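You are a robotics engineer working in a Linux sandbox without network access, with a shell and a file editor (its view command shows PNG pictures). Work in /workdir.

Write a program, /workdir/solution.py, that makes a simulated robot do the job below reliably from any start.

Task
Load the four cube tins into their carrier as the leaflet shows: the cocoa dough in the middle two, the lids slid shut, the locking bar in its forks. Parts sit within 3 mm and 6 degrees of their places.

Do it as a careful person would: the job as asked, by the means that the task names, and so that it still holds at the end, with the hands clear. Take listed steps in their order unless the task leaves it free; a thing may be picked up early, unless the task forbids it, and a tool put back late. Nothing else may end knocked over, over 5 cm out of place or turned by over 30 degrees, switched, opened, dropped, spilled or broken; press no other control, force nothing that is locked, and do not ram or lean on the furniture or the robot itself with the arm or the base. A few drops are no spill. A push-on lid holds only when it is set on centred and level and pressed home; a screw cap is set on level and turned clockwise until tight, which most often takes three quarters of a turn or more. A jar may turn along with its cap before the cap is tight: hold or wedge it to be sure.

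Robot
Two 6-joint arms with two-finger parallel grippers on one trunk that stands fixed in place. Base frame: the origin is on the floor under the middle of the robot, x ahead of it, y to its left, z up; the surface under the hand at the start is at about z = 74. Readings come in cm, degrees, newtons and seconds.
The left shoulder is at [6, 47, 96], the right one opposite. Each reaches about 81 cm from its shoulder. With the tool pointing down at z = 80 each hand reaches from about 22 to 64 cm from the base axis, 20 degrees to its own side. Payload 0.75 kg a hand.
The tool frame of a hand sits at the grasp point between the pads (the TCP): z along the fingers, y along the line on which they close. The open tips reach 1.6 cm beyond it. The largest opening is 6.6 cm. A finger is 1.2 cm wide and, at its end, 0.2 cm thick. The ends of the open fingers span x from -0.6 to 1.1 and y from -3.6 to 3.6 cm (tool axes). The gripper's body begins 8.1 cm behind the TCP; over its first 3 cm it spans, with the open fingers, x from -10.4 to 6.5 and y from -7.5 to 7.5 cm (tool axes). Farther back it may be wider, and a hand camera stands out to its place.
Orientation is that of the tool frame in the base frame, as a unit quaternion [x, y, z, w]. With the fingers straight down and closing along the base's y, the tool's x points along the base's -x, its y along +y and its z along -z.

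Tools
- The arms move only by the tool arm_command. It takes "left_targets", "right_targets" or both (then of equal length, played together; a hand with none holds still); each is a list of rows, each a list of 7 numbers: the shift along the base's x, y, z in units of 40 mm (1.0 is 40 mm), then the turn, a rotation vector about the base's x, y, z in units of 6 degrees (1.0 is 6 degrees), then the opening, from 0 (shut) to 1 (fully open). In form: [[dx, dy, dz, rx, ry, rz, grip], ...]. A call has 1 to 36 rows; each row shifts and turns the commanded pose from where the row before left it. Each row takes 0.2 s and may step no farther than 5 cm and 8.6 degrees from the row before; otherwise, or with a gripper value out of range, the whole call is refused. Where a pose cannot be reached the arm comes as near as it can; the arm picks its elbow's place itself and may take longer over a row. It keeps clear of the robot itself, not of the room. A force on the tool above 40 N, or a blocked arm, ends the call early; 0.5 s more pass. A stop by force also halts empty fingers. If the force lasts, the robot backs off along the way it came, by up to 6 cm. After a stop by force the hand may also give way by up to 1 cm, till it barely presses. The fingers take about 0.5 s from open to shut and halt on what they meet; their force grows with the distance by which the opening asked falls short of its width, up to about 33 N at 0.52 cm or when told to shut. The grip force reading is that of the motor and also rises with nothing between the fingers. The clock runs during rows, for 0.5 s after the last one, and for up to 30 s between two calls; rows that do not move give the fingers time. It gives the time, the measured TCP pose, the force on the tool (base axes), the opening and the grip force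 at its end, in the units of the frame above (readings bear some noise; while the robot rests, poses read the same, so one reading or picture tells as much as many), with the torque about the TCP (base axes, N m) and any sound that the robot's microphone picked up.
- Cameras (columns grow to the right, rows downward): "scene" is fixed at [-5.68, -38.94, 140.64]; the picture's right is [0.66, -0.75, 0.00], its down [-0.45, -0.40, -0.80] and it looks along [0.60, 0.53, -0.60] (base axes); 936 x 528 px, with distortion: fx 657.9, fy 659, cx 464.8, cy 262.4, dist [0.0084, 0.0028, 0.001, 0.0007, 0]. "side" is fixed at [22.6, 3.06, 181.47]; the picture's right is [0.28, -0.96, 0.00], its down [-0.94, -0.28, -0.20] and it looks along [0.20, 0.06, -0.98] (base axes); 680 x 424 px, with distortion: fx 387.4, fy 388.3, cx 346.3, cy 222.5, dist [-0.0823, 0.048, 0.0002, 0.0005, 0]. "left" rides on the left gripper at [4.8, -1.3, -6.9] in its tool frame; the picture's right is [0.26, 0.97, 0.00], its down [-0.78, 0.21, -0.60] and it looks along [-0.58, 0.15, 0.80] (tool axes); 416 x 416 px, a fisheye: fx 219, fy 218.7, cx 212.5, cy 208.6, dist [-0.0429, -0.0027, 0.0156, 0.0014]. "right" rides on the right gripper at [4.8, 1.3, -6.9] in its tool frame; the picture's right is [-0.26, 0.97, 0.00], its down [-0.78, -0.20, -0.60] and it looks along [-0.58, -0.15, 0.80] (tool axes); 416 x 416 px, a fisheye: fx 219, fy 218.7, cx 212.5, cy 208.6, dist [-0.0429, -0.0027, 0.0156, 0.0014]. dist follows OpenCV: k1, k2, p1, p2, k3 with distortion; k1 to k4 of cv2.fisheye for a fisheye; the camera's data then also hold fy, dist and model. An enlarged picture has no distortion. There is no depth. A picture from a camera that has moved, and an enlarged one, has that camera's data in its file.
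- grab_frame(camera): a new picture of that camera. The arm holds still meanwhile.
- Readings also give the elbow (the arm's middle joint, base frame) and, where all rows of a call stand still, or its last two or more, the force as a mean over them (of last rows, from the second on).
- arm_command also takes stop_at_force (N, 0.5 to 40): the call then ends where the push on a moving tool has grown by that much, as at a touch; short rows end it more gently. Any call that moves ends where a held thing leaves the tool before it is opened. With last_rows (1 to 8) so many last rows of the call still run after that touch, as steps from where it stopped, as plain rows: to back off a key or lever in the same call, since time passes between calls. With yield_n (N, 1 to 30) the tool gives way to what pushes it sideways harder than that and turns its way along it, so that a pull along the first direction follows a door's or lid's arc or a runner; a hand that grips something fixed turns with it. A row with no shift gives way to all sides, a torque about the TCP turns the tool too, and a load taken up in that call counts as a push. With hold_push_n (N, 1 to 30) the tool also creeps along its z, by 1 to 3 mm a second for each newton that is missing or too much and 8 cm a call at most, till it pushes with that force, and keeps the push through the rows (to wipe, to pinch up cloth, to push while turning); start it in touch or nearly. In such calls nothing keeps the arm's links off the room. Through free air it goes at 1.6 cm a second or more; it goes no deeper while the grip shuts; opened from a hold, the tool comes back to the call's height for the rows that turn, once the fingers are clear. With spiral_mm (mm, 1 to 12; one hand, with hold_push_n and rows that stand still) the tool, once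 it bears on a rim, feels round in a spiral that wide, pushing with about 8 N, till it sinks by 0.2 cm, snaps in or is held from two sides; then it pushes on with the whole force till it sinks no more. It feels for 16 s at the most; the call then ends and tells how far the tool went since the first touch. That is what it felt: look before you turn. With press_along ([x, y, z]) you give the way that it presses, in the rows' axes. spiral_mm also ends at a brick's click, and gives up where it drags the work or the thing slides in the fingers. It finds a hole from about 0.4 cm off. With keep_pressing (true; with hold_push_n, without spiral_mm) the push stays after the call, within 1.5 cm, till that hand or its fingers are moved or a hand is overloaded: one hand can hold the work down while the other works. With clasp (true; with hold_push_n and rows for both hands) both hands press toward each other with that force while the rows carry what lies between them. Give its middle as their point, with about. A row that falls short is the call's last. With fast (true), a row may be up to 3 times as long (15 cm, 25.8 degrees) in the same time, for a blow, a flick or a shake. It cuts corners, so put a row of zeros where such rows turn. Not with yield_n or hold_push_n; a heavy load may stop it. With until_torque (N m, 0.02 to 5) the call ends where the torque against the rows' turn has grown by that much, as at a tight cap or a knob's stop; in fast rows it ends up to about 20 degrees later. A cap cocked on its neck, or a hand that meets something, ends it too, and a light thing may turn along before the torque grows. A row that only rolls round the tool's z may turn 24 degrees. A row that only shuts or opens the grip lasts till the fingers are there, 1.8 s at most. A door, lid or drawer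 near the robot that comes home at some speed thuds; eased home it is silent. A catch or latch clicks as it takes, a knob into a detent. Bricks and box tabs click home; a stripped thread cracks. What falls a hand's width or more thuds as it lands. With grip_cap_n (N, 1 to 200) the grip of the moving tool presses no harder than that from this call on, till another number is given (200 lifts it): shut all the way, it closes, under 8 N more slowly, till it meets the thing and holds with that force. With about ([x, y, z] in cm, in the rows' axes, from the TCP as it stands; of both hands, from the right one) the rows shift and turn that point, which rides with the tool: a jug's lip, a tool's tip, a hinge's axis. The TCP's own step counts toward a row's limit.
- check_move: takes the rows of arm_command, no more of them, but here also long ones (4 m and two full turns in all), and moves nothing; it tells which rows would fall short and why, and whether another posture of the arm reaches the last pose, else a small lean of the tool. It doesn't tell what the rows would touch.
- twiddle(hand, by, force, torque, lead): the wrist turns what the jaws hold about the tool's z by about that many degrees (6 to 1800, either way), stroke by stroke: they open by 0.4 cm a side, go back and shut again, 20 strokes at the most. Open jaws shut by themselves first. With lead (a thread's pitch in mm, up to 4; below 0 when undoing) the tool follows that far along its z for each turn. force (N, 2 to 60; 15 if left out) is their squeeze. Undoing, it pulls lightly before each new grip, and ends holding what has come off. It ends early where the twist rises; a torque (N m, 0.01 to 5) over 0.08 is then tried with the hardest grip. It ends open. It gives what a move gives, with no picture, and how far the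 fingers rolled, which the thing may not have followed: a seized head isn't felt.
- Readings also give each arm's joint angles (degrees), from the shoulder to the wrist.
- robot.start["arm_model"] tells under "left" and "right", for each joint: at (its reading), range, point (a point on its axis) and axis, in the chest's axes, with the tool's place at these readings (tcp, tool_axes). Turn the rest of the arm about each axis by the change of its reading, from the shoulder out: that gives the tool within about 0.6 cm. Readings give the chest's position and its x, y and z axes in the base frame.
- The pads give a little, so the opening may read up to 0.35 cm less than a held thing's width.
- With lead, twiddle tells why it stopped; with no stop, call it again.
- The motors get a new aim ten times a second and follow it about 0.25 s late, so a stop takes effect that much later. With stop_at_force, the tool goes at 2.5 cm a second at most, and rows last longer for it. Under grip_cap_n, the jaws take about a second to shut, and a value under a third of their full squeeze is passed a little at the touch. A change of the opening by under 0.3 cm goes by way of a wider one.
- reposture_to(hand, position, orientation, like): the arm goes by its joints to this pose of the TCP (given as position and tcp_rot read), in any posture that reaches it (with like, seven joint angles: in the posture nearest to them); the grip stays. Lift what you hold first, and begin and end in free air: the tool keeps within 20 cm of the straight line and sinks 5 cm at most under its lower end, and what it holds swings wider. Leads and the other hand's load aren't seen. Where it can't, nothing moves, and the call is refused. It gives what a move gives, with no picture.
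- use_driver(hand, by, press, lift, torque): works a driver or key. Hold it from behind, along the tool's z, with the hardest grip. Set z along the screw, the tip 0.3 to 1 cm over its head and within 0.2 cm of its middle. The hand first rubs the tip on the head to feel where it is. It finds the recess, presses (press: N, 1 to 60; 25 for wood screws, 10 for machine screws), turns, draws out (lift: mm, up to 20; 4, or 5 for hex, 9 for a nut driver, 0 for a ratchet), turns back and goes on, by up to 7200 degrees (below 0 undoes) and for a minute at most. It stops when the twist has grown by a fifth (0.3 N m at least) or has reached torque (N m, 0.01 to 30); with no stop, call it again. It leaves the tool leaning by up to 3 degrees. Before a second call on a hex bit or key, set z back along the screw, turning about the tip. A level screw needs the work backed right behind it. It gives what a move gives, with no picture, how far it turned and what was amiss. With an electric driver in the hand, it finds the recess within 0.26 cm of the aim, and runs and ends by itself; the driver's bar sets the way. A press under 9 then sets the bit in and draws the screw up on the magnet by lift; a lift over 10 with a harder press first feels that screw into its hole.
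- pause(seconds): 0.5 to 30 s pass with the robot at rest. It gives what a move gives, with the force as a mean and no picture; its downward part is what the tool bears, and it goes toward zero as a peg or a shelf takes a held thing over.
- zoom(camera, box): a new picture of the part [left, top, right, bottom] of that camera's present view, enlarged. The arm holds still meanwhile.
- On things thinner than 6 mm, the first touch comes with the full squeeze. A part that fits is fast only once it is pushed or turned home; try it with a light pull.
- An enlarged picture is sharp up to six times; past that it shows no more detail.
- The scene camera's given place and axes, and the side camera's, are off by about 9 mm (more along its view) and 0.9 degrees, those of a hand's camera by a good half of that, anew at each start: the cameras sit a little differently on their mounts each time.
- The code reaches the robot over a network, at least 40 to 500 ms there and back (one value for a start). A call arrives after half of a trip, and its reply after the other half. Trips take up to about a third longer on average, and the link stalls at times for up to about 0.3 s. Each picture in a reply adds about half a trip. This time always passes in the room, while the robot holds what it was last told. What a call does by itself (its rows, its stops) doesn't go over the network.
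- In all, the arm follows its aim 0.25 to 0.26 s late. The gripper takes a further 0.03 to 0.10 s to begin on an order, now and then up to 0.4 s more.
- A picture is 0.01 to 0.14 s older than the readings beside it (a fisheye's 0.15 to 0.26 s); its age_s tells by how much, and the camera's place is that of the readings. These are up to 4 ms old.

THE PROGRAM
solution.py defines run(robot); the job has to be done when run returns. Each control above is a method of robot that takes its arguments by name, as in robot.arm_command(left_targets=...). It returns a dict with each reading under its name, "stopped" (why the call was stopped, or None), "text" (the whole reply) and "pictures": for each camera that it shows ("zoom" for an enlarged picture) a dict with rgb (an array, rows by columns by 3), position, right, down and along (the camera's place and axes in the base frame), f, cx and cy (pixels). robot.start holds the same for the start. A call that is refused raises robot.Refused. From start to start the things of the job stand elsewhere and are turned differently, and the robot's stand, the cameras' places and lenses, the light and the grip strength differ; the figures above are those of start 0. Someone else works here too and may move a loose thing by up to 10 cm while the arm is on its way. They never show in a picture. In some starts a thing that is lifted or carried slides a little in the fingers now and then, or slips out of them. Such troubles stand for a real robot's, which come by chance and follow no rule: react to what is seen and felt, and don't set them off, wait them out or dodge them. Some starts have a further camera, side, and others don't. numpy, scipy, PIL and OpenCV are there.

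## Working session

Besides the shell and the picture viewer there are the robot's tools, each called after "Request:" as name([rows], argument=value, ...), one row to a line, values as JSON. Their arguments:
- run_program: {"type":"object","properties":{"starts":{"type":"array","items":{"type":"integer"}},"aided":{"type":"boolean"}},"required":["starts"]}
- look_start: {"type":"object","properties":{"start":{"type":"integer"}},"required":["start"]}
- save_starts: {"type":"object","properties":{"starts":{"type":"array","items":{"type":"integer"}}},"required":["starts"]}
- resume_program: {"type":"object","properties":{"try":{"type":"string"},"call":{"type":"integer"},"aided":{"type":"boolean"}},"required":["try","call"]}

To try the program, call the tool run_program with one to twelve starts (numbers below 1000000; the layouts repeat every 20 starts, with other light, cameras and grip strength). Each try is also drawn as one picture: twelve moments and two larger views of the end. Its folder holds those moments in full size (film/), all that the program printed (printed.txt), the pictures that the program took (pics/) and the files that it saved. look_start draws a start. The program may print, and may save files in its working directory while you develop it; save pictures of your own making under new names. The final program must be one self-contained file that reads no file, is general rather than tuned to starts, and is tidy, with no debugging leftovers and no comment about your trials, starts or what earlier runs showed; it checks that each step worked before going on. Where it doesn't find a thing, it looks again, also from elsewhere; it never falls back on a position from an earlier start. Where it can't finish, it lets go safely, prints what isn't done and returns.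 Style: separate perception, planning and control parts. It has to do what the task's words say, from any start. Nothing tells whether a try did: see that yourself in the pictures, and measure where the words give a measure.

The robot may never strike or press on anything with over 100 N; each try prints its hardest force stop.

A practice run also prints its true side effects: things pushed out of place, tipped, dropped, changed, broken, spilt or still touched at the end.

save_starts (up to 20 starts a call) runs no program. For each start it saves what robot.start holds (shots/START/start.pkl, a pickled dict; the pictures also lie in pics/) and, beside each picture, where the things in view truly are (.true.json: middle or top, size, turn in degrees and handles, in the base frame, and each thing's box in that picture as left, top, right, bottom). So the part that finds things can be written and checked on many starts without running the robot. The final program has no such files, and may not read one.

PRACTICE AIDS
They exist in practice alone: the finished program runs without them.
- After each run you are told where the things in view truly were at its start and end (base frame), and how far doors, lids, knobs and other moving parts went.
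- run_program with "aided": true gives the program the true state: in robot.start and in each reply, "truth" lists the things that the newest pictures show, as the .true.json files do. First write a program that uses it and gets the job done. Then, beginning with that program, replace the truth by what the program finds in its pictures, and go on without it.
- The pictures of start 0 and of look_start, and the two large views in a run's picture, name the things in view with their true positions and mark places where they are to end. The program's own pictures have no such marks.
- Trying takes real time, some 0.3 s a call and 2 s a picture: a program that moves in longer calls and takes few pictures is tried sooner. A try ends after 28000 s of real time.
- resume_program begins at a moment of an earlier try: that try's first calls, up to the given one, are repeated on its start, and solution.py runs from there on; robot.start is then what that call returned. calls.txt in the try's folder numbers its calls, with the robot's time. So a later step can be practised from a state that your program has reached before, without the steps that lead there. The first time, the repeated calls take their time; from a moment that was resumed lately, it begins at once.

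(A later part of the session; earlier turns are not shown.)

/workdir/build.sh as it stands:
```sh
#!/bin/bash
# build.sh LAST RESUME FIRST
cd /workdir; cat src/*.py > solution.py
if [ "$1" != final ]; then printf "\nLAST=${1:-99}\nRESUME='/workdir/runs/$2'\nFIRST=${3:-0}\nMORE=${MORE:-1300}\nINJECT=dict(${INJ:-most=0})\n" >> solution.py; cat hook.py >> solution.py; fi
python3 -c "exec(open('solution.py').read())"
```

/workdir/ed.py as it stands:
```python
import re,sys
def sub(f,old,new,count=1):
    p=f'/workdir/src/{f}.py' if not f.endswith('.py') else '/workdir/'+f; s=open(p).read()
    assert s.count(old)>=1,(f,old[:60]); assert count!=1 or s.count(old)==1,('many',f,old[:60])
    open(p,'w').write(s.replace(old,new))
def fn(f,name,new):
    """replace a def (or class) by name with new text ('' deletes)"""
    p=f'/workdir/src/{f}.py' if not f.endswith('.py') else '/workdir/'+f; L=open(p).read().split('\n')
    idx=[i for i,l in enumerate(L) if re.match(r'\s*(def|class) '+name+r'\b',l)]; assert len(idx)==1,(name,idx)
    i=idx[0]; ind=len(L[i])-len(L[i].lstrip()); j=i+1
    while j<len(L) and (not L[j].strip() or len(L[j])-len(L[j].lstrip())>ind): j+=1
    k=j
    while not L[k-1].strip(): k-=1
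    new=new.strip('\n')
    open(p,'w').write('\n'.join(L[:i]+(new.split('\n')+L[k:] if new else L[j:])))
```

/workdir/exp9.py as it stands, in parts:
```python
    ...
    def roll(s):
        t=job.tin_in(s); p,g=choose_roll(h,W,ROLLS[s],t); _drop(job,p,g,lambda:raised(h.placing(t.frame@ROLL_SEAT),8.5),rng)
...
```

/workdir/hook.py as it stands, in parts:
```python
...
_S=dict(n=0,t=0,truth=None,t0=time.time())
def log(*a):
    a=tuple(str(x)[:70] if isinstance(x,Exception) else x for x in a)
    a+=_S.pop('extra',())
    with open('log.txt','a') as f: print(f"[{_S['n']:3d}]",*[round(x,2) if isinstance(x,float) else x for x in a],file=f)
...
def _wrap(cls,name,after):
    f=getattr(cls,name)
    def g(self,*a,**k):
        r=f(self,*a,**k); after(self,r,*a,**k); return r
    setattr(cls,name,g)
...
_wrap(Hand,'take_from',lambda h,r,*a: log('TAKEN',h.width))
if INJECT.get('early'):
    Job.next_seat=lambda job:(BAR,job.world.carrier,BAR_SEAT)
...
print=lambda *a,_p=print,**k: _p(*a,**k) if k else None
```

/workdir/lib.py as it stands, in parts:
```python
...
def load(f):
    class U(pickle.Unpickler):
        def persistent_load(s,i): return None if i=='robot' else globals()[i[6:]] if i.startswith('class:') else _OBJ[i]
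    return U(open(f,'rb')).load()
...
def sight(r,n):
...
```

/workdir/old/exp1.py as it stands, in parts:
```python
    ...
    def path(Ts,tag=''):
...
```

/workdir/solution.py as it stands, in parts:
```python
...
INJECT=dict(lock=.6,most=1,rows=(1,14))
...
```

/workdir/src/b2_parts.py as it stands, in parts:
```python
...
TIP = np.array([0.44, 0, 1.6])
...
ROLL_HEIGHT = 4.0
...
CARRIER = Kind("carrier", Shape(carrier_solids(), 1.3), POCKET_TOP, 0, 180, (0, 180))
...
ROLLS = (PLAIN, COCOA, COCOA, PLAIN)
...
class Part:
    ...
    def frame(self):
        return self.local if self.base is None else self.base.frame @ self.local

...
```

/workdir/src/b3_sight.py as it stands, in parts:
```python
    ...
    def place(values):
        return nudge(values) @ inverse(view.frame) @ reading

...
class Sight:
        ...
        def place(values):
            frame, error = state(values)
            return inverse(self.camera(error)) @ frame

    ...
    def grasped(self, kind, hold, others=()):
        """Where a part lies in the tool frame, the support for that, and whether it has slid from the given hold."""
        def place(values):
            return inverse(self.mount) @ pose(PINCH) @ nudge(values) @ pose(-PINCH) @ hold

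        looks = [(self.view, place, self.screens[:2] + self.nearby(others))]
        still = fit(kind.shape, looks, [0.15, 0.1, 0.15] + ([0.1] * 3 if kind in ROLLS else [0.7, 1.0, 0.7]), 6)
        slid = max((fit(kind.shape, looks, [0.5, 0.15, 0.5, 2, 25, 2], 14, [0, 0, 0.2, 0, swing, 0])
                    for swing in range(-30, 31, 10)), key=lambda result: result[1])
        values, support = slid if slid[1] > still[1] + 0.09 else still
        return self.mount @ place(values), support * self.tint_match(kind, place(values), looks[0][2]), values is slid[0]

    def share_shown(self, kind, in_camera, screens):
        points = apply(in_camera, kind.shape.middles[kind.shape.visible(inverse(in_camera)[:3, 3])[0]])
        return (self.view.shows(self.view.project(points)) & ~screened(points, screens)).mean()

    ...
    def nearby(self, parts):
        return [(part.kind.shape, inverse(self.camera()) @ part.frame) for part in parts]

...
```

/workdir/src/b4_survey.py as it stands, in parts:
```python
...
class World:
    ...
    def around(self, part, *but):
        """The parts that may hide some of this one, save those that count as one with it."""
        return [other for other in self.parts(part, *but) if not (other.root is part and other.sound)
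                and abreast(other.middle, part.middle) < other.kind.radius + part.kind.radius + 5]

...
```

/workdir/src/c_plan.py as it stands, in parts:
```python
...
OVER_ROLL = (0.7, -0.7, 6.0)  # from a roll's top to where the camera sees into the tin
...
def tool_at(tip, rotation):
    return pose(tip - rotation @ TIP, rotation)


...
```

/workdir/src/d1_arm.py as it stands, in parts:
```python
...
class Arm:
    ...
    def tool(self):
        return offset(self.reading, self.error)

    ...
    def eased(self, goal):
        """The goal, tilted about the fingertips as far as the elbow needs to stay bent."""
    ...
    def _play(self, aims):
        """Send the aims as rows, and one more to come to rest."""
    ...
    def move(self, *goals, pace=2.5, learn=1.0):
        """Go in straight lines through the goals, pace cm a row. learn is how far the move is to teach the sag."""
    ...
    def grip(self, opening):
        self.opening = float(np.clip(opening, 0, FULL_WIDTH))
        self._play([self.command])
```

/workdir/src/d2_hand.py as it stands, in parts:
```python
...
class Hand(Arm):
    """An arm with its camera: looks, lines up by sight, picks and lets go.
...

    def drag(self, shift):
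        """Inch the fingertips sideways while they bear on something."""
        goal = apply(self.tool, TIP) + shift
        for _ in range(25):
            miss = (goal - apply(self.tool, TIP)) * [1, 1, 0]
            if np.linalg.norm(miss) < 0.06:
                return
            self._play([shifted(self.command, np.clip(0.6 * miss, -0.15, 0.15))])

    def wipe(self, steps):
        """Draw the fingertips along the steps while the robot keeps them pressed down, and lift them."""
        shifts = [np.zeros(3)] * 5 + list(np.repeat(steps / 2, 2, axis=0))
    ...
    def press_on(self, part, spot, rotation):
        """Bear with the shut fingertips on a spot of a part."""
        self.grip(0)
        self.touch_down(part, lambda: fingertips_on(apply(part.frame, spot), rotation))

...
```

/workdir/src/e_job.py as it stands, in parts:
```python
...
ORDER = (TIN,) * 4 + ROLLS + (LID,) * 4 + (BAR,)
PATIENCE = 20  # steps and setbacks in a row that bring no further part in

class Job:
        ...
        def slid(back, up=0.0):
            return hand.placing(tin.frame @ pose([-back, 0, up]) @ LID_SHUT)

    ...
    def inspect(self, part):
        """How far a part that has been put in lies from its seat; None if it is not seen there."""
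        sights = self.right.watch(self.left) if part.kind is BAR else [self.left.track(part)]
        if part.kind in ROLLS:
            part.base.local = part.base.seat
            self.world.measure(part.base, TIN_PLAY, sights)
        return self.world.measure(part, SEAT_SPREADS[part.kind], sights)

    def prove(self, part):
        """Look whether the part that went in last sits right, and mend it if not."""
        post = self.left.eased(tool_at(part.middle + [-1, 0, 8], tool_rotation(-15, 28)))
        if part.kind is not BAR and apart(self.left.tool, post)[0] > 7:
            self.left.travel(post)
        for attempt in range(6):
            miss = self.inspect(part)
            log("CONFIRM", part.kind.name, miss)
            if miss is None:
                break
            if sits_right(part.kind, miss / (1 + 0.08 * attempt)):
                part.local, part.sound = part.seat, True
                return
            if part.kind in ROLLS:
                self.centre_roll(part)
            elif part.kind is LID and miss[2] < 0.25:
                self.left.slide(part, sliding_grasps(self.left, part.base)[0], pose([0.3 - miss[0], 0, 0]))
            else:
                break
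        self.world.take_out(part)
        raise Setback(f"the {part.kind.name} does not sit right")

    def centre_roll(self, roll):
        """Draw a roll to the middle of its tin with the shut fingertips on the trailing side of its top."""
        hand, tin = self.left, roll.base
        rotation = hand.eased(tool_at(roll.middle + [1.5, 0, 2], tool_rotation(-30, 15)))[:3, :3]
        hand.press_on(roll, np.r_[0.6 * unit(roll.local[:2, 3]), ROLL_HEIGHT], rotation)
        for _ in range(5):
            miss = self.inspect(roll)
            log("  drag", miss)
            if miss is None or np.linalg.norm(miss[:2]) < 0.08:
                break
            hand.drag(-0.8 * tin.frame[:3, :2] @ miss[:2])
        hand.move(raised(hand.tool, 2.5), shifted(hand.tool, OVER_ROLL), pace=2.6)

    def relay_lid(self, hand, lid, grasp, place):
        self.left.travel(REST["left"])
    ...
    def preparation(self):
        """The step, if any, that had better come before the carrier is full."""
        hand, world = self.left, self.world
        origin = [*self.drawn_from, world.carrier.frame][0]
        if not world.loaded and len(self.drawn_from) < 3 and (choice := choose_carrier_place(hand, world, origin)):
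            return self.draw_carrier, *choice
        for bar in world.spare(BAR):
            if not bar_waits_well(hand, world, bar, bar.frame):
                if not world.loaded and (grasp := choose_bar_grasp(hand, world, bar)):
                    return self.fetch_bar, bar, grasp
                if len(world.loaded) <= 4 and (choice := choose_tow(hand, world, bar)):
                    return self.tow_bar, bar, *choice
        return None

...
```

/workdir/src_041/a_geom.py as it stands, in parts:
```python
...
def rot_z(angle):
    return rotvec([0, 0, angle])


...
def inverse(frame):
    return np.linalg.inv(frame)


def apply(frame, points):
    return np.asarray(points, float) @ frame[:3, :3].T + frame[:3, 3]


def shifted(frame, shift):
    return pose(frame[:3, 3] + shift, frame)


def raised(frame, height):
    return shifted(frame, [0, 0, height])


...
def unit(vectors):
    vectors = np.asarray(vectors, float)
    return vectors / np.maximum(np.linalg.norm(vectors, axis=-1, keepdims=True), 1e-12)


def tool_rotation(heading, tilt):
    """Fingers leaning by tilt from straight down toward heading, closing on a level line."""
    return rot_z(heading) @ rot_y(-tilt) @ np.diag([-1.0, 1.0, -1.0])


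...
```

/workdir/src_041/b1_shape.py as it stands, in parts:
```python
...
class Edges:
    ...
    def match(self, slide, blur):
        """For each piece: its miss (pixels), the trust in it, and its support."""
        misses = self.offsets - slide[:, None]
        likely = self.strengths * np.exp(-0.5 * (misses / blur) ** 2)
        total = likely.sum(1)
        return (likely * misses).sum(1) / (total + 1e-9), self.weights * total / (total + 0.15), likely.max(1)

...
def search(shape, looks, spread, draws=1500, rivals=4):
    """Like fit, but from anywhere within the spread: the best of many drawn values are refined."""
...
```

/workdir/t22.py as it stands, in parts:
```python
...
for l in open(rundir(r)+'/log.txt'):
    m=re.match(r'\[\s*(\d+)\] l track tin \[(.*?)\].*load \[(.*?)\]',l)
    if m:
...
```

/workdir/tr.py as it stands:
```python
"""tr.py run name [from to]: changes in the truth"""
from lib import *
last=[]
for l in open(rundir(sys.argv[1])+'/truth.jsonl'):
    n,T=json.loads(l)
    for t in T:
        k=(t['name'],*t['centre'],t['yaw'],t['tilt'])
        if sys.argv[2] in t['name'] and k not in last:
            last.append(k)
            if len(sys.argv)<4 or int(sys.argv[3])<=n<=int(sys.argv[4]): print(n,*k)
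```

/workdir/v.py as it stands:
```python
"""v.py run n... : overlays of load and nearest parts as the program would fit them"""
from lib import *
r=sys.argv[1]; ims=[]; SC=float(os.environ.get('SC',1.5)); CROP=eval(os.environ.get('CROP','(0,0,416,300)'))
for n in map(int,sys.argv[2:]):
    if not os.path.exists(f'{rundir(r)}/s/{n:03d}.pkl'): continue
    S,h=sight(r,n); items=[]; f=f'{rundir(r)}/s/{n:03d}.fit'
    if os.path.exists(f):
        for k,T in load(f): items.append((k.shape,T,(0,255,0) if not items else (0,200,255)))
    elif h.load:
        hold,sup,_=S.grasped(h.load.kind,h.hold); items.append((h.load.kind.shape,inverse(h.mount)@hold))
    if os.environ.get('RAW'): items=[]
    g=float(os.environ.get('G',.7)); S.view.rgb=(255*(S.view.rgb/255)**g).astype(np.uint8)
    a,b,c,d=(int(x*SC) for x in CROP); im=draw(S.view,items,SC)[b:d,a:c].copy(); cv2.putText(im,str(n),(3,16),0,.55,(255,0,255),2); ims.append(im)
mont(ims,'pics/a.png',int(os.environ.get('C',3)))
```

```bash
cd /workdir; ./sb 045 | cut -c1-1000
```

```text
start33 674 lock12: == end 13 1203.3 1455
start34 33 draw_carrier0: fingers did not close on carrier | 68 draw_carrier0: fingers did not close on carrier | 141 draw_carrier0: fingers did not close on carrier | 176 draw_carrier0: fingers did not close on carrier | 211 draw_carrier0: fingers did not close on carrier | 246 draw_carrier0: fingers did not close on carrier | 281 draw_carrier0: fingers did not close on carrier | 314 draw_carrier0: fingers did not close on carrier | 349 draw_carrier0: fingers did not close on carrier | 357 draw_carrier0: == end 0 935.1 1265
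start35 105 tin1: tin is not where it was | 596 lock12: injected drop | 602 start_afresh12: bar slipped out of fingers | 839 lock12: == end 13 1730.8 1840
start36 492 lock12: injected drop | 498 start_afresh12: bar slipped out of fingers | 600 lock12: == end 13 1320.0 1490
start37 683 lock12: injected drop | 689 start_afresh12: bar slipped out of fingers | 871 lock12: == end 13 1731.0 1872
start38 610 lock12: == end 13 1124.8 1290
start39 896 lock12: == end 13 1544.5 1793
start40 27 draw_carrier0: carrier is not where it was | 654 lock12: == end 13 1191.2 1419
start44 465 close_tin9: stopped in row 16 (left hand): held thing left tool; comma | 471 start_afresh9: lid slipped out of fingers | 502 start_afresh9: there is no lid that hands can take | 533 start_afresh9: there is no lid that hands can take | 564 start_afresh9: there is no lid that hands can take | 595 start_afresh9: there is no lid that hands can take | 637 turn_over9: lid is not where it was | 834 close_tin9: == end 9 2032.1 2107
start47 158 tin0: stopped in row 4 (left hand): held thing left tool; comman | 164 start_afresh0: tin slipped out of fingers | 945 lock12: == end 13 1671.2 1811
start48 27 draw_carrier0: carrier is not where it was | 670 lock12: == end 13 1238.3 1598
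start50 426 close_tin9: lid is not where it was | 573 close_tin11: stopped in row 13 (left hand): held thing left tool; comma | 579 start_afresh11: lid slipped out of fingers | 662 lock12: injected drop | 668 start_afresh12: bar slipped out of fingers | 760 lock12: == end 13 1478.0 1722
```

```bash
cd /workdir && ./lg 045_start34 24 112 1 | grep -v "r grip\|l grip 6"; ./lg 045_start44 455 840 | grep -v "r grip\|l grip [1-9]\|survey missing \[\]\|== start" | cut -c1-150 | head -70
```

```text
045_start34
[24] survey missing []
[24] == draw_carrier 0 t 46.4 real 175
[25] l grip 4.0 -> 3.97
[27] l carrier {61.3 17.2 2.1 sh .60 de [.13 -.44 -.24] } .67 tip [.01 -7.25 4.38]
[29] l carrier {61.3 17.2 1.9 sh .54 de [.12 -.47 -.50] } .64 tip [.24 -7.68 3.57]
[31] l carrier {61.2 17.1 2.7 sh .37 de [.09 -.87 -.74] } .69 tip [.26 -7.45 1.16]
[33] l grip .0 -> .01
[33] SETBACK the fingers did not close on the carrier
[33] == start_afresh 0 t 87.8 real 198
[57] survey missing []
[57] == draw_carrier 0 t 135.7 real 386
[58] l grip 4.0 -> 4.03
[60] l carrier {61.3 16.8 2.1 sh .58 de [.24 -.18 -.20] } .67 tip [.25 -7.33 4.46]
[62] l carrier {61.3 16.7 2.5 sh .53 de [.26 -.43 -.34] } .68 tip [.31 -7.55 3.57]
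[64] l carrier {61.3 16.7 2.6 sh .49 de [.23 -.63 -.59] } .69 tip [.16 -7.56 2.98]
[66] l carrier {61.2 16.7 2.8 sh .34 de [.19 -.57 -.87] } .68 tip [.13 -7.52 .89]
[68] l grip .0 -> .0
[68] SETBACK the fingers did not close on the carrier
[68] == start_afresh 0 t 179.3 real 410
[92] survey missing []
[92] == draw_carrier 0 t 226.6 real 520
[93] l grip 4.0 -> 3.97
[95] l carrier {61.4 16.5 2.3 sh .55 de [.35 -.16 -.31] } .69 tip [.53 -7.48 4.38]
[97] l carrier {61.4 16.4 2.7 sh .54 de [.36 -.63 -.46] } .70 tip [.31 -7.48 3.75]
[99] l carrier {61.3 16.4 2.9 sh .50 de [.34 -.69 -.66] } .69 tip [.08 -7.52 2.84]
[101] l carrier {61.3 16.4 2.9 sh .33 de [.32 -.62 -.81] } .68 tip [.11 -7.44 .79]
[103] l grip .0 -> 2.06
[105] l grip 3.56 -> 3.58
[106] == start_afresh 0 t 275.5 real 546
045_start44
[456] l lid .75 tip [-3.46 .39 4.66]
[458] l lid .71 tip [-2.80 .01 3.53]
[460] l lid .59 tip [-2.76 -.06 1.47]
[462] l grip .0 -> 2.71
[465] STOPPED stopped in row 16 (left hand): the held thing left the tool; the commanded pose is now the [-11.3, 8.1, -.6]
[465] SETBACK stopped in row 16 (left hand): the held thing left the tool; the comma
[471] HOLD lid dtip [.05 .12 .02] turn [.57 -.12 .40] .43
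[471] SETBACK the lid slipped out of the fingers
[501] STRAY lid [55.41 25.79 76.83] lean 144 sup .60 true [56.4, 25.6, 75.9] 140
[502] SETBACK there is no lid that the hands can take
[532] STRAY lid [55.43 25.79 76.80] lean 143 sup .58 true [56.4, 25.6, 75.9] 140
[533] SETBACK there is no lid that the hands can take
[563] STRAY lid [55.50 25.78 76.85] lean 145 sup .58 true [56.4, 25.6, 75.9] 140
[564] SETBACK there is no lid that the hands can take
[594] STRAY lid [55.48 25.76 76.77] lean 144 sup .58 true [56.4, 25.6, 75.9] 140
[595] SETBACK there is no lid that the hands can take
[625] STRAY lid [55.60 25.88 76.52] lean 147 sup .54 true [56.4, 25.6, 75.9] 140
[626] == turn_over 9 t 1504.6 real 1738
[626] TURN left lean 147 -> 163 tilt 10 -> 7 [48.89 40.56]
[629] l lid .59 tip [-1.75 -3.18 -2.59]
[631] l lid .55 tip [-1.76 -3.22 -1.50]
[633] l lid .56 tip [-.25 -3.16 -.28]
[637] SETBACK the lid is not where it was
[667] STRAY lid [54.86 26.08 76.31] lean 163 sup .62 true [55.4, 25.8, 75.1] 159
[668] == turn_over 9 t 1631.9 real 1840
[668] TURN left lean 163 -> 72 tilt 50 -> 52 [49.34 40.69]
[671] l lid .62 tip [-.78 -2.44 -3.58]
[673] l lid .65 tip [-.75 -2.75 -1.89]
[675] l lid .65 tip [-.73 -2.56 -1.61]
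[677] l lid .68 tip [-.48 -3.10 .12]
[679] l grip .0 -> .4
[681] HOLD lid dtip [.07 .04 -.28] turn [1.99 -3.63 -3.51] .66
[683] HOLD lid dtip [-.07 -.01 -.07] turn [-1.06 .17 1.23] .42
[717] STRAY lid [55.97 -28.01 77.65] lean 86 sup .19 true [57.5, -28.2, 75.6] 0
[724] STRAY lid [46.60 39.30 75.68] lean 161 sup .65 true [46.5, 39.2, 74.4] 162
[725] == turn_over 9 t 1787.5 real 1946
[725] TURN left lean 163 -> 72 tilt 39 -> 52 [44.39 45.50]
[728] l lid .69 tip [-1.93 2.59 -3.10]
[730] l lid .68 tip [-1.12 3.09 -1.95]
[732] l lid .74 tip [-.46 3.16 .09]
[734] l grip .0 -> .37
[772] STRAY lid [45.82 45.25 74.62] lean 1 sup .73 true [46.1, 45.3, 75.4] 0
[773] == relay_lid 9 t 1915.6 real 2035
[777] r lid .66 tip [-3.41 -.10 5.52]
[779] r lid .68 tip [-3.08 .48 3.57]
[781] r lid .67 tip [-3.04 .20 3.51]
[783] r lid .69 tip [-3.10 .19 1.29]
[794] r lid .66 tip [-3.12 .50 5.05]
[795] == close_tin 9 t 1959.2 real 2059
[798] l lid .78 tip [-3.26 .52 4.31]
[800] l lid .78 tip [-2.69 -.19 3.90]
[802] l lid .78 tip [-2.71 .06 3.59]
[804] l lid .68 tip [-2.53 -.05 1.55]
[806] l grip .0 -> 2.67
[810] l tin .76 load [-6.04 .24 8.75 -.59 1.17 .15] .70 true [-6.05 .05 8.65] 0
[812] l tin .72 load [-6.11 -.33 5.92 .11 -.58 .36] .77 true [-6.20 -.41 5.95] 1
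[814] l tin .71 load [-5.79 -.07 5.70 -.11 -.42 -.32] .78 true [-5.82 -.24 5.65] 1
[816] l tin .73 load [-6.10 -.06 5.38 .58 .23 .12] .78 true [-6.14 -.11 5.35] 1
[818] l tin .71 load [-5.25 .09 4.79 -.19 .12 -.02] .78 true [-5.25 .02 4.75] 0
[820] l tin .72 load [-3.98 -.01 4.77 -.44 -.17 -.12] .77 true [-4.13 -.03 4.75] 1
[822] l tin .71 load [-1.46 .00 4.80 -.69 -.55 -.11] .73 true [-1.50 -.09 4.85] 1
[824] l tin .68 load [.06 -.07 4.73 -.22 .23 .04] .69 true [-.10 -.01 4.75] 0
[834] == end 9 2032.1 2107
```

```bash
cd /workdir && cat > t68.py <<'E'
import re,glob,sys,numpy as np
np.set_printoptions(precision=2,suppress=True)
R={}
for d in sorted(sum((glob.glob(f'runs/{p}*') for p in sys.argv[1:]),[])):
    slot=0
    for l in open(d+'/log.txt'):
        m=re.search(r'== \w+ (\d+) t',l)
        if m: slot=int(m[1])%4
        m=re.match(r'\[ *(\d+)\] CONFIRM (.*?) \[(.*?)\] true \[(.*?)\]',l)
        if m: R.setdefault(m[2],[]).append([int(d.split('start')[-1]),int(m[1]),slot,*map(float,m[3].split()[:2]),*map(float,m[4].split()[:2])])
for k,v in R.items():
    v=np.array(v); e=v[:,3:5]-v[:,5:7]-([.1,0] if k=='lid' else 0); print(k,len(v),'err mean',e.mean(0),'sd',e.std(0),'true mean',v[:,5:7].mean(0),'sd',v[:,5:7].std(0))
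    for s in range(4):
        m=v[:,2]==s
        if m.any(): print('  slot',s,m.sum(),e[m].mean(0),e[m].std(0),'true',np.median(v[m,5:7],0))
    for r,x in zip(v,e):
        if np.hypot(*x)>.17 or np.hypot(*r[3:5])>.19: print('    ',r[:3].astype(int),r[3:5],r[5:7])
E
python3 t68.py 045 041
```

```text
plain roll 47 err mean [-0.    0.01] sd [0.05 0.06] true mean [ 0.03 -0.06] sd [0.21 0.19]
  slot 0 27 [-0.02  0.03] [0.05 0.05] true [ 0.1  -0.01]
  slot 3 20 [ 0.02 -0.02] [0.04 0.04] true [-0.07 -0.01]
     [ 32 236   0] [-0.11  0.16] [-0.11  0.09]
     [ 33 226   0] [0.05 0.31] [0.17 0.32]
     [ 35 240   0] [-0.23  0.17] [-0.29  0.13]
     [ 38 337   3] [-0.19 -0.1 ] [-0.2  -0.02]
     [ 39 232   0] [ 0.55 -0.39] [ 0.63 -0.46]
     [ 39 272   0] [ 0.29 -0.23] [ 0.31 -0.18]
     [ 39 302   0] [ 0.19 -0.11] [ 0.21 -0.09]
     [ 40 376   3] [-0.44  0.19] [-0.39  0.22]
     [ 44 315   3] [-0.3  -0.04] [-0.3  -0.04]
     [ 44 364   3] [-0.11  0.24] [-0.04  0.3 ]
     [ 47 327   0] [ 0.53 -0.5 ] [ 0.53 -0.57]
     [ 47 450   0] [-0.28 -0.71] [-0.26 -0.82]
     [ 47 543   0] [ 0.29 -0.02] [0.4  0.02]
     [ 47 584   0] [ 0.23 -0.06] [0.2  0.01]
     [ 47 608   0] [ 0.24 -0.04] [0.2  0.01]
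     [ 48 218   0] [ 0.52 -0.42] [ 0.59 -0.51]
     [ 48 258   0] [ 0.16 -0.12] [ 0.1 -0.1]
cocoa roll 43 err mean [-0.01 -0.01] sd [0.07 0.06] true mean [-0.09  0.06] sd [0.16 0.08]
  slot 1 20 [-0.03  0.02] [0.07 0.06] true [-0.01  0.03]
  slot 2 23 [ 0.01 -0.02] [0.07 0.05] true [-0.09  0.09]
     [ 28 354   2] [-0.33  0.16] [-0.32  0.17]
     [ 30 382   2] [-0.07  0.28] [0.01 0.3 ]
     [ 32 292   1] [-0.38  0.12] [-0.4   0.08]
     [ 33 328   1] [-0.18  0.23] [-0.12  0.19]
     [ 37 388   2] [-0.25  0.07] [-0.21  0.08]
     [ 37 418   2] [-0.09 -0.14] [0.1  0.01]
     [ 38 217   1] [-0.58 -0.01] [-0.51  0.06]
     [ 38 285   1] [-0.09 -0.03] [0.09 0.11]
     [ 39 353   1] [-0.09  0.17] [-0.01  0.1 ]
     [ 39 383   2] [-0.19  0.12] [-0.21  0.19]
     [ 39 438   2] [-0.49  0.09] [-0.4   0.08]
     [ 39 492   2] [-0.56  0.04] [-0.6   0.07]
     [ 40 279   2] [-0.33  0.07] [-0.39  0.12]
     [ 50 256   1] [-0.13  0.15] [-0.1  0.2]
lid 65 err mean [ 0.09 -0.02] sd [0.06 0.08] true mean [-0.12 -0.04] sd [0.04 0.05]
  slot 0 18 [ 0.09 -0.08] [0.05 0.07] true [-0.1  -0.01]
  slot 1 17 [ 0.07 -0.04] [0.05 0.07] true [-0.1  -0.01]
  slot 2 15 [0.08 0.03] [0.06 0.07] true [-0.1  -0.01]
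  slot 3 15 [0.12 0.02] [0.07 0.08] true [-0.1  -0.01]
     [ 28 442   0] [ 0.14 -0.14] [-0.1  -0.01]
     [ 28 749   3] [ 0.15 -0.02] [-0.19 -0.12]
     [ 29 464   3] [ 0.09 -0.03] [-0.19 -0.12]
     [ 30 529   0] [ 0.18 -0.14] [-0.1  -0.09]
     [ 31 458   1] [ 0.06 -0.07] [-0.2   0.01]
     [ 31 559   2] [ 0.09 -0.02] [-0.2  -0.09]
     [ 33 615   3] [0.08 0.01] [-0.2  -0.02]
     [ 35 460   1] [ 0.07 -0.25] [-0.11 -0.09]
     [ 37 502   0] [ 0.11 -0.15] [-0.1  -0.01]
     [ 37 556   1] [ 0.09 -0.17] [-0.09 -0.11]
     [ 38 393   0] [ 0.08 -0.14] [-0.2  -0.02]
     [ 39 775   3] [ 0.1  -0.07] [-0.2  -0.11]
     [ 48 365   0] [ 0.13 -0.16] [-0.1 -0.1]
     [ 48 384   0] [ 0.09 -0.09] [-0.1  0.1]
     [ 48 434   1] [ 0.11 -0.21] [-0.1  0. ]
```

```bash
cd /workdir && for a in "47 315 612" "44 310 400" "39 225 340" "39 425 540" "38 212 290"; do set -- $a; ./lg 045_start$1 $2 $3 | grep "drag\|CONF\|==" | sed 's/ [-.0-9]* [-.0-9]* [-.0-9]* [-.0-9]*\] true/] true/' | cut -c1-70; done; ./lg 045_start47 305 327 1
```

```text
[327] CONFIRM plain roll [.53 -.50] true [.53 -.57 -.40] 0
[345] drag [.37 -.48] true [.63 -.57 -.40] 0
[371] drag [-.06 -.17] true [.22 -.29 -.40] 0
[397] drag [-.10 -.15] true [.11 -.19 -.40] 0
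[415] drag [-.01 -.13] true [.11 -.19 -.30] 2
[423] drag [-.05 -.08] true [.11 -.19 -.40] 1
[450] CONFIRM plain roll [-.28 -.71] true [-.26 -.82 -.40] 0
[469] drag [-.49 -.69] true [-.26 -.72 -.40] 0
[495] drag [-.04 -.32] true [.22 -.39 -.40] 0
[511] drag [.03 -.12] true [.21 -.19 -.40] 0
[537] drag [.13 .07] true [.40 .03 -.40] 0
[539] drag [.11 .05] true [.30 .02 -.40] 0
[543] CONFIRM plain roll [.29 -.02] true [.40 .02 -.40] 0
[561] drag [.11 .02] true [.40 .02 -.40] 0
[575] drag [.11 -.00] true [.31 -.08 -.40] 2
[582] drag [.04 -.02] true [.31 -.08 -.40] 0
[584] CONFIRM plain roll [.23 -.06] true [.20 .01 -.40] 0
[606] drag [.04 -.02] true [.30 .02 -.40] 0
[608] CONFIRM plain roll [.24 -.04] true [.20 .01 -.40] 0
[608] == load_roll 5 t 1070.5 real 1289
[315] CONFIRM plain roll [-.30 -.04] true [-.30 -.04 -.40] 0
[336] drag [-.34 -.08] true [-.30 -.04 -.40] 0
[362] drag None true [-.04 .30 -.40] 0
[364] CONFIRM plain roll [-.11 .24] true [-.04 .30 -.40] 0
[383] drag [-.09 .22] true [-.14 .28 -.40] 0
[232] CONFIRM plain roll [.55 -.39] true [.63 -.46 -.40] 0
[253] drag [.46 -.40] true [.63 -.46 -.40] 0
[259] drag [.35 -.33] true [.52 -.37 -.40] 0
[263] drag [.31 -.28] true [.52 -.37 -.40] 0
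[266] drag [.22 -.22] true [.42 -.28 -.40] 1
[268] drag [.20 -.15] true [.42 -.27 -.30] 2
[272] CONFIRM plain roll [.29 -.23] true [.31 -.18 -.40] 0
[286] drag [.24 -.18] true [.31 -.18 -.40] 0
[293] drag [.17 -.12] true [.31 -.18 -.40] 0
[297] drag [.07 -.06] true [.21 -.09 -.40] 0
[300] drag [.06 -.04] true [.21 -.09 -.40] 0
[302] CONFIRM plain roll [.19 -.11] true [.21 -.09 -.40] 0
[318] drag [.14 -.07] true [.21 -.09 -.40] 0
[323] drag [.10 -.06] true [.21 -.09 -.40] 0
[325] drag [.07 -.04] true [.21 -.09 -.40] 0
[327] drag [.06 -.03] true [.21 -.09 -.40] 0
[329] CONFIRM plain roll [.11 -.05] true [.11 -.09 -.40] 0
[329] == load_roll 5 t 630.9 real 912
[426] drag [.18 -.02] true [-.40 .08 -.40] 0
[432] drag [.11 -.02] true [-.40 .08 -.40] 2
[434] drag [.09 -.01] true [-.40 .08 -.40] 1
[436] drag [.07 -.01] true [-.40 .08 -.40] 1
[438] CONFIRM cocoa roll [-.49 .09] true [-.40 .08 -.40] 0
[453] drag [-.59 .08] true [-.40 .08 -.40] 0
[461] drag [-.61 .09] true [-.41 .08 -.40] 0
[465] drag [-.60 .10] true [-.50 .07 -.40] 0
[469] drag [-.60 .10] true [-.50 .07 -.40] 0
[482] drag [-.57 .09] true [-.50 .07 -.40] 0
[492] CONFIRM cocoa roll [-.56 .04] true [-.60 .07 -.40] 0
[510] drag [-.55 .06] true [-.60 .07 -.40] 0
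[525] drag [-.25 .01] true [-.20 -.01 -.40] 0
[217] CONFIRM cocoa roll [-.58 -.01] true [-.51 .06 -.40] 0
[239] drag [-.42 -.06] true [-.40 -.03 -.40] 0
[257] drag [-.13 .02] true [-.20 -.01 -.40] 0
[283] drag [.00 .08] true [.09 .11 -.40] 0
[285] CONFIRM cocoa roll [-.09 -.03] true [.09 .11 -.40] 0
[285] == load_roll 6 t 537.7 real 719
045_start47
[306] l tin {60.5 7.0 -3.5 sh .43 de [-.21 .21 -.45] } .73 load [-.19 .05 6.74 .29 .15 .07] .64 true [-.21 .09 6.90] 0
[308] HOLD plain roll dtip [-.01 -.02 .05] turn [.50 6.40 -.42] .62
[308] l tin {60.5 7.0 -3.6 sh .38 de [-.23 .20 -.53] } .69 load [-.32 .24 2.43 3.83 5.00 .24] .62 true [-.11 .09 2.60] 1
[312] l tin {60.6 7.0 -3.7 sh .36 de [-.20 .17 -.55] } .65 load [.18 -.10 2.42 -.24 -.07 .11] .58 true [.21 -.09 2.50] 7
[316] l tin {60.6 7.0 -3.6 sh .36 de [-.22 .22 -.57] } .66 load [.15 .06 2.19 .19 -.15 -.02] .59 true [.20 .01 2.40] 7
[320] l tin {60.5 7.0 -3.7 sh .35 de [-.25 .24 -.60] } .65 load [-.14 .12 2.14 .23 .40 .32] .58 true [-.11 .09 2.30] 7
[324] l tin {60.5 7.0 -3.5 sh .35 de [-.20 .11 -.62] } .66 load [.11 -.02 2.33 .09 .06 -.24] .57 true [.21 -.19 2.40] 7
[325] l grip 4.03 -> 4.06
[327] l plain roll {60.5 6.9 -3.1 sh .31 de [-.21 -.31 -.47] } .72 tip [1.25 -.75 10.83]
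[327] CONFIRM plain roll [.53 -.50 .00 .00 .00 .00] true [.53 -.57 -.40] 0
```

```bash
cd /workdir && export OMP_NUM_THREADS=1; python3 v.py 045_start34 29 31 66; python3 tr.py 045_start34 carrier
```

```text
10 tin carrier 62.6 17.1 77.2 -87.0 0
43 tin carrier 62.7 16.8 77.2 -87.0 0
78 tin carrier 62.8 16.5 77.2 -86.0 0
116 tin carrier 60.6 17.0 77.2 -93.0 0
```

View /workdir/pics/a.png

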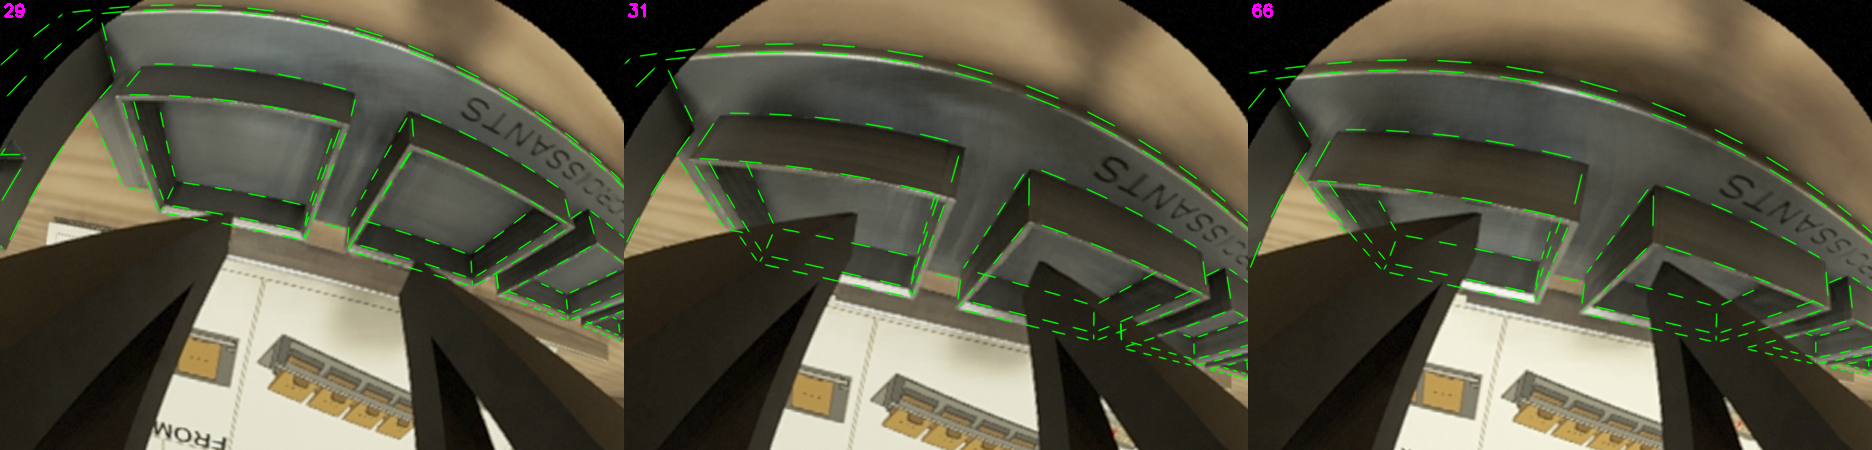

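```bash
cd /workdir && grep -h -A1 "HOLD.*roll" runs/045*/log.txt runs/041*/log.txt runs/038*/log.txt | grep -v "^--" | sed 's/  */ /g; s/{.*}//; s/\([ []\)\(-\?\)0\./\1\2./g' | awk '/HOLD/{printf "%s",$0; next}{print " || " $0}' | sed 's/HOLD [a-z]* roll//; s/l track tin//' | grep -v slipped | cut -c1-190
```

```text
[313]  dtip [ .07 -.04 -.27] turn [-.66 -4.77 .03] .59 || [313]   .63 load [ .07 .09 2.19 -2.50 -4.24 .12] .59 true [-.12 .19 2.10] 1
[217]  dtip [ .13 -.08 -.19] turn [ 1.14 6.00 -.70] .61 || [217]   .66 load [-.66 .37 2.46 3.45 5.55 .03] .61 true [-.31 .08 2.40] 1
[376]  dtip [ .17 -.15 .35] turn [ .78 -4.82 -.15] .62 || [376]   .70 load [-.09 -.05 1.71 -3.74 -3.31 -.12] .62 true [-.21 .19 2.00] 3
[308]  dtip [-.01 -.02 .05] turn [ .50 6.40 -.42] .62 || [308]   .69 load [-.32 .24 2.43 3.83 5.00 .24] .62 true [-.11 .09 2.60] 1
[207]  dtip [ .04 -.03 -.10] turn [ .57 9.32 -.37] .69 || [207]   .67 load [-.40 .56 2.23 5.97 6.78 -.04] .69 true [.00 .20 2.20] 0
[367]  dtip [ .04 -.02 .31] turn [.53 3.12 .15] .60 || [367]   .71 load [-.37 .35 1.25 1.66 2.44 .07] .60 true [-.19 .31 1.70] 0
[371]  dtip [-.06 .03 -.35] turn [-.66 -2.64 .10] .73 || [371]   .71 load [ .47 -.10 1.71 -1.31 -2.71 .14] .73 true [ .40 -.02 1.80] 4
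[225]  dtip [ .04 -.03 .06] turn [-.07 -6.36 -.02] .69 || [225]   .62 load [ .31 -.20 2.18 -4.59 -4.69 -.29] .69 true [.10 .10 2.30] 1
[175]  dtip [ .08 -.07 .03] turn [-.57 6.90 .39] .68 || [175]   .62 load [-.42 .79 2.11 5.69 3.99 .12] .68 true [-.13 .49 2.10] 2
[326]  dtip [ .07 -.02 -.03] turn [ .04 5.81 -.08] .69 || [331] l grip 5.42 -> 5.43
[297]  dtip [ .14 -.05 .25] turn [-.79 -3.22 .37] .47 || [297]   .63 load [-.11 .11 1.93 -1.62 -2.99 -.23] .47 true [-.22 .18 2.40] 1
```

```bash
cd /workdir && export OMP_NUM_THREADS=1; cat > t69.py <<'E'
from lib import *
for r,ns in (('045_start47',(298,300,302,304,306,308,312)),('045_start39',(207,209,211,213,215,217)),('045_start48',(199,201,203,205,207))):
    for n in ns:
        if not os.path.exists(f'runs/{r}/s/{n:03d}.pkl'): continue
        S,h=sight(r,n)
        if h.load: print(r,n,'%.1f'%((h.tool@h.hold)[2,3]-74),'%.2f'%S.share_shown(h.load.kind,inverse(h.mount)@h.hold,S.screens[:2]+S.nearby(h.world.around(h.load))))
E
python3 t69.py
```

```text
045_start47 300 2.7 0.94
045_start47 302 8.5 0.94
045_start47 304 7.0 0.94
045_start47 306 7.1 0.94
045_start47 308 2.8 0.59
045_start47 312 2.7 0.59
045_start39 211 2.5 0.85
045_start39 213 8.9 0.85
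045_start39 215 7.7 0.85
045_start39 217 2.8 0.53
045_start48 199 2.6 0.91
045_start48 201 8.6 0.91
045_start48 203 7.4 0.91
045_start48 205 6.9 0.91
045_start48 207 2.7 0.59
```

```bash
cd /workdir && python3 - <<'E'
from ed import *
sub('b3_sight','''        values, support = slid if slid[1] > still[1] + 0.09 else still
''','''        sunk = kind in ROLLS and self.share_shown(kind, place(still[0]), looks[0][2]) < 0.72
        values, support = slid if slid[1] > still[1] + (0.3 if sunk else 0.09) else still
''')
fn('d2_hand','drag','''
    def drag(self, shift):
        """Inch the fingertips sideways while they bear on something, and then take the strain off the arm."""
        start, command = apply(self.tool, TIP), raised(self.command, -0.05)
        for _ in range(20):
            gone = (apply(self.tool, TIP) - start) * [1, 1, 0]
            if (shift - gone) @ unit(shift) < 0.05:
                break
            self._play([shifted(self.command, 0.1 * unit(1.5 * shift - gone))])
        self._play([shifted(command, gone)])
''')
fn('e_job','centre_roll','''
    def centre_roll(self, roll):
        """Draw a roll to the middle of its tin with the shut fingertips on the trailing side of its top."""
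        hand, tin, miss = self.left, roll.base, roll.local[:2, 3]
        rotation = hand.eased(tool_at(roll.middle + [1.5, 0, 2], tool_rotation(-30, 15)))[:3, :3]
        hand.press_on(roll, np.r_[0.6 * unit(miss), ROLL_HEIGHT], rotation)
        for share in (0.8, 0.7, 0.7):
            hand.drag(-share * tin.frame[:3, :2] @ miss[:2])
            miss = self.inspect(roll)
            log("  drag", miss)
            if miss is None or np.linalg.norm(miss[:2]) < 0.14:
                break
        hand.move(raised(hand.tool, 2.5), shifted(hand.tool, OVER_ROLL), pace=2.6)
''')
sub('d2_hand','''        self.grip(0)
        if not max(''','''        self.grip(grasp.width - 0.1 if part.kind is CARRIER else 0)
        if not max(''')
sub('e_job','PATIENCE = 20','PATIENCE = 30')
sub('e_job','len(self.drawn_from) < 3 and','self.tours < 6 and')
sub('hook.py',"if INJECT.get('early'):","""def _dragged(h,r,shift): log('  asked',shift[:2],'went',(apply(h.tool,TIP)-_S['tip0']))
_drag=Hand.drag
def _d(h,shift): _S['tip0']=apply(h.tool,TIP); _drag(h,shift); _dragged(h,0,shift)
Hand.drag=_d
_wrap(Hand,'touch_down',lambda h,r,part,aim: log('  touched',h.tool[:3,3]-aim()[:3,3]))
if INJECT.get('off'):
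    _placing=Hand.placing
    def _p2(h,frame):
        rng=random.Random(str(h.robot.start['left_position'])+str(len(h.world.loaded)))
        return _placing(h,shifted(frame,rot_z(rng.uniform(0,360))@[INJECT['off'],0,0]) if h.load.kind in ROLLS else frame)
    Hand.placing=_p2
if INJECT.get('early'):""")
E
INJ="off=.35,most=0" MORE=900 ./build.sh 8
```

```text
(no output)
```

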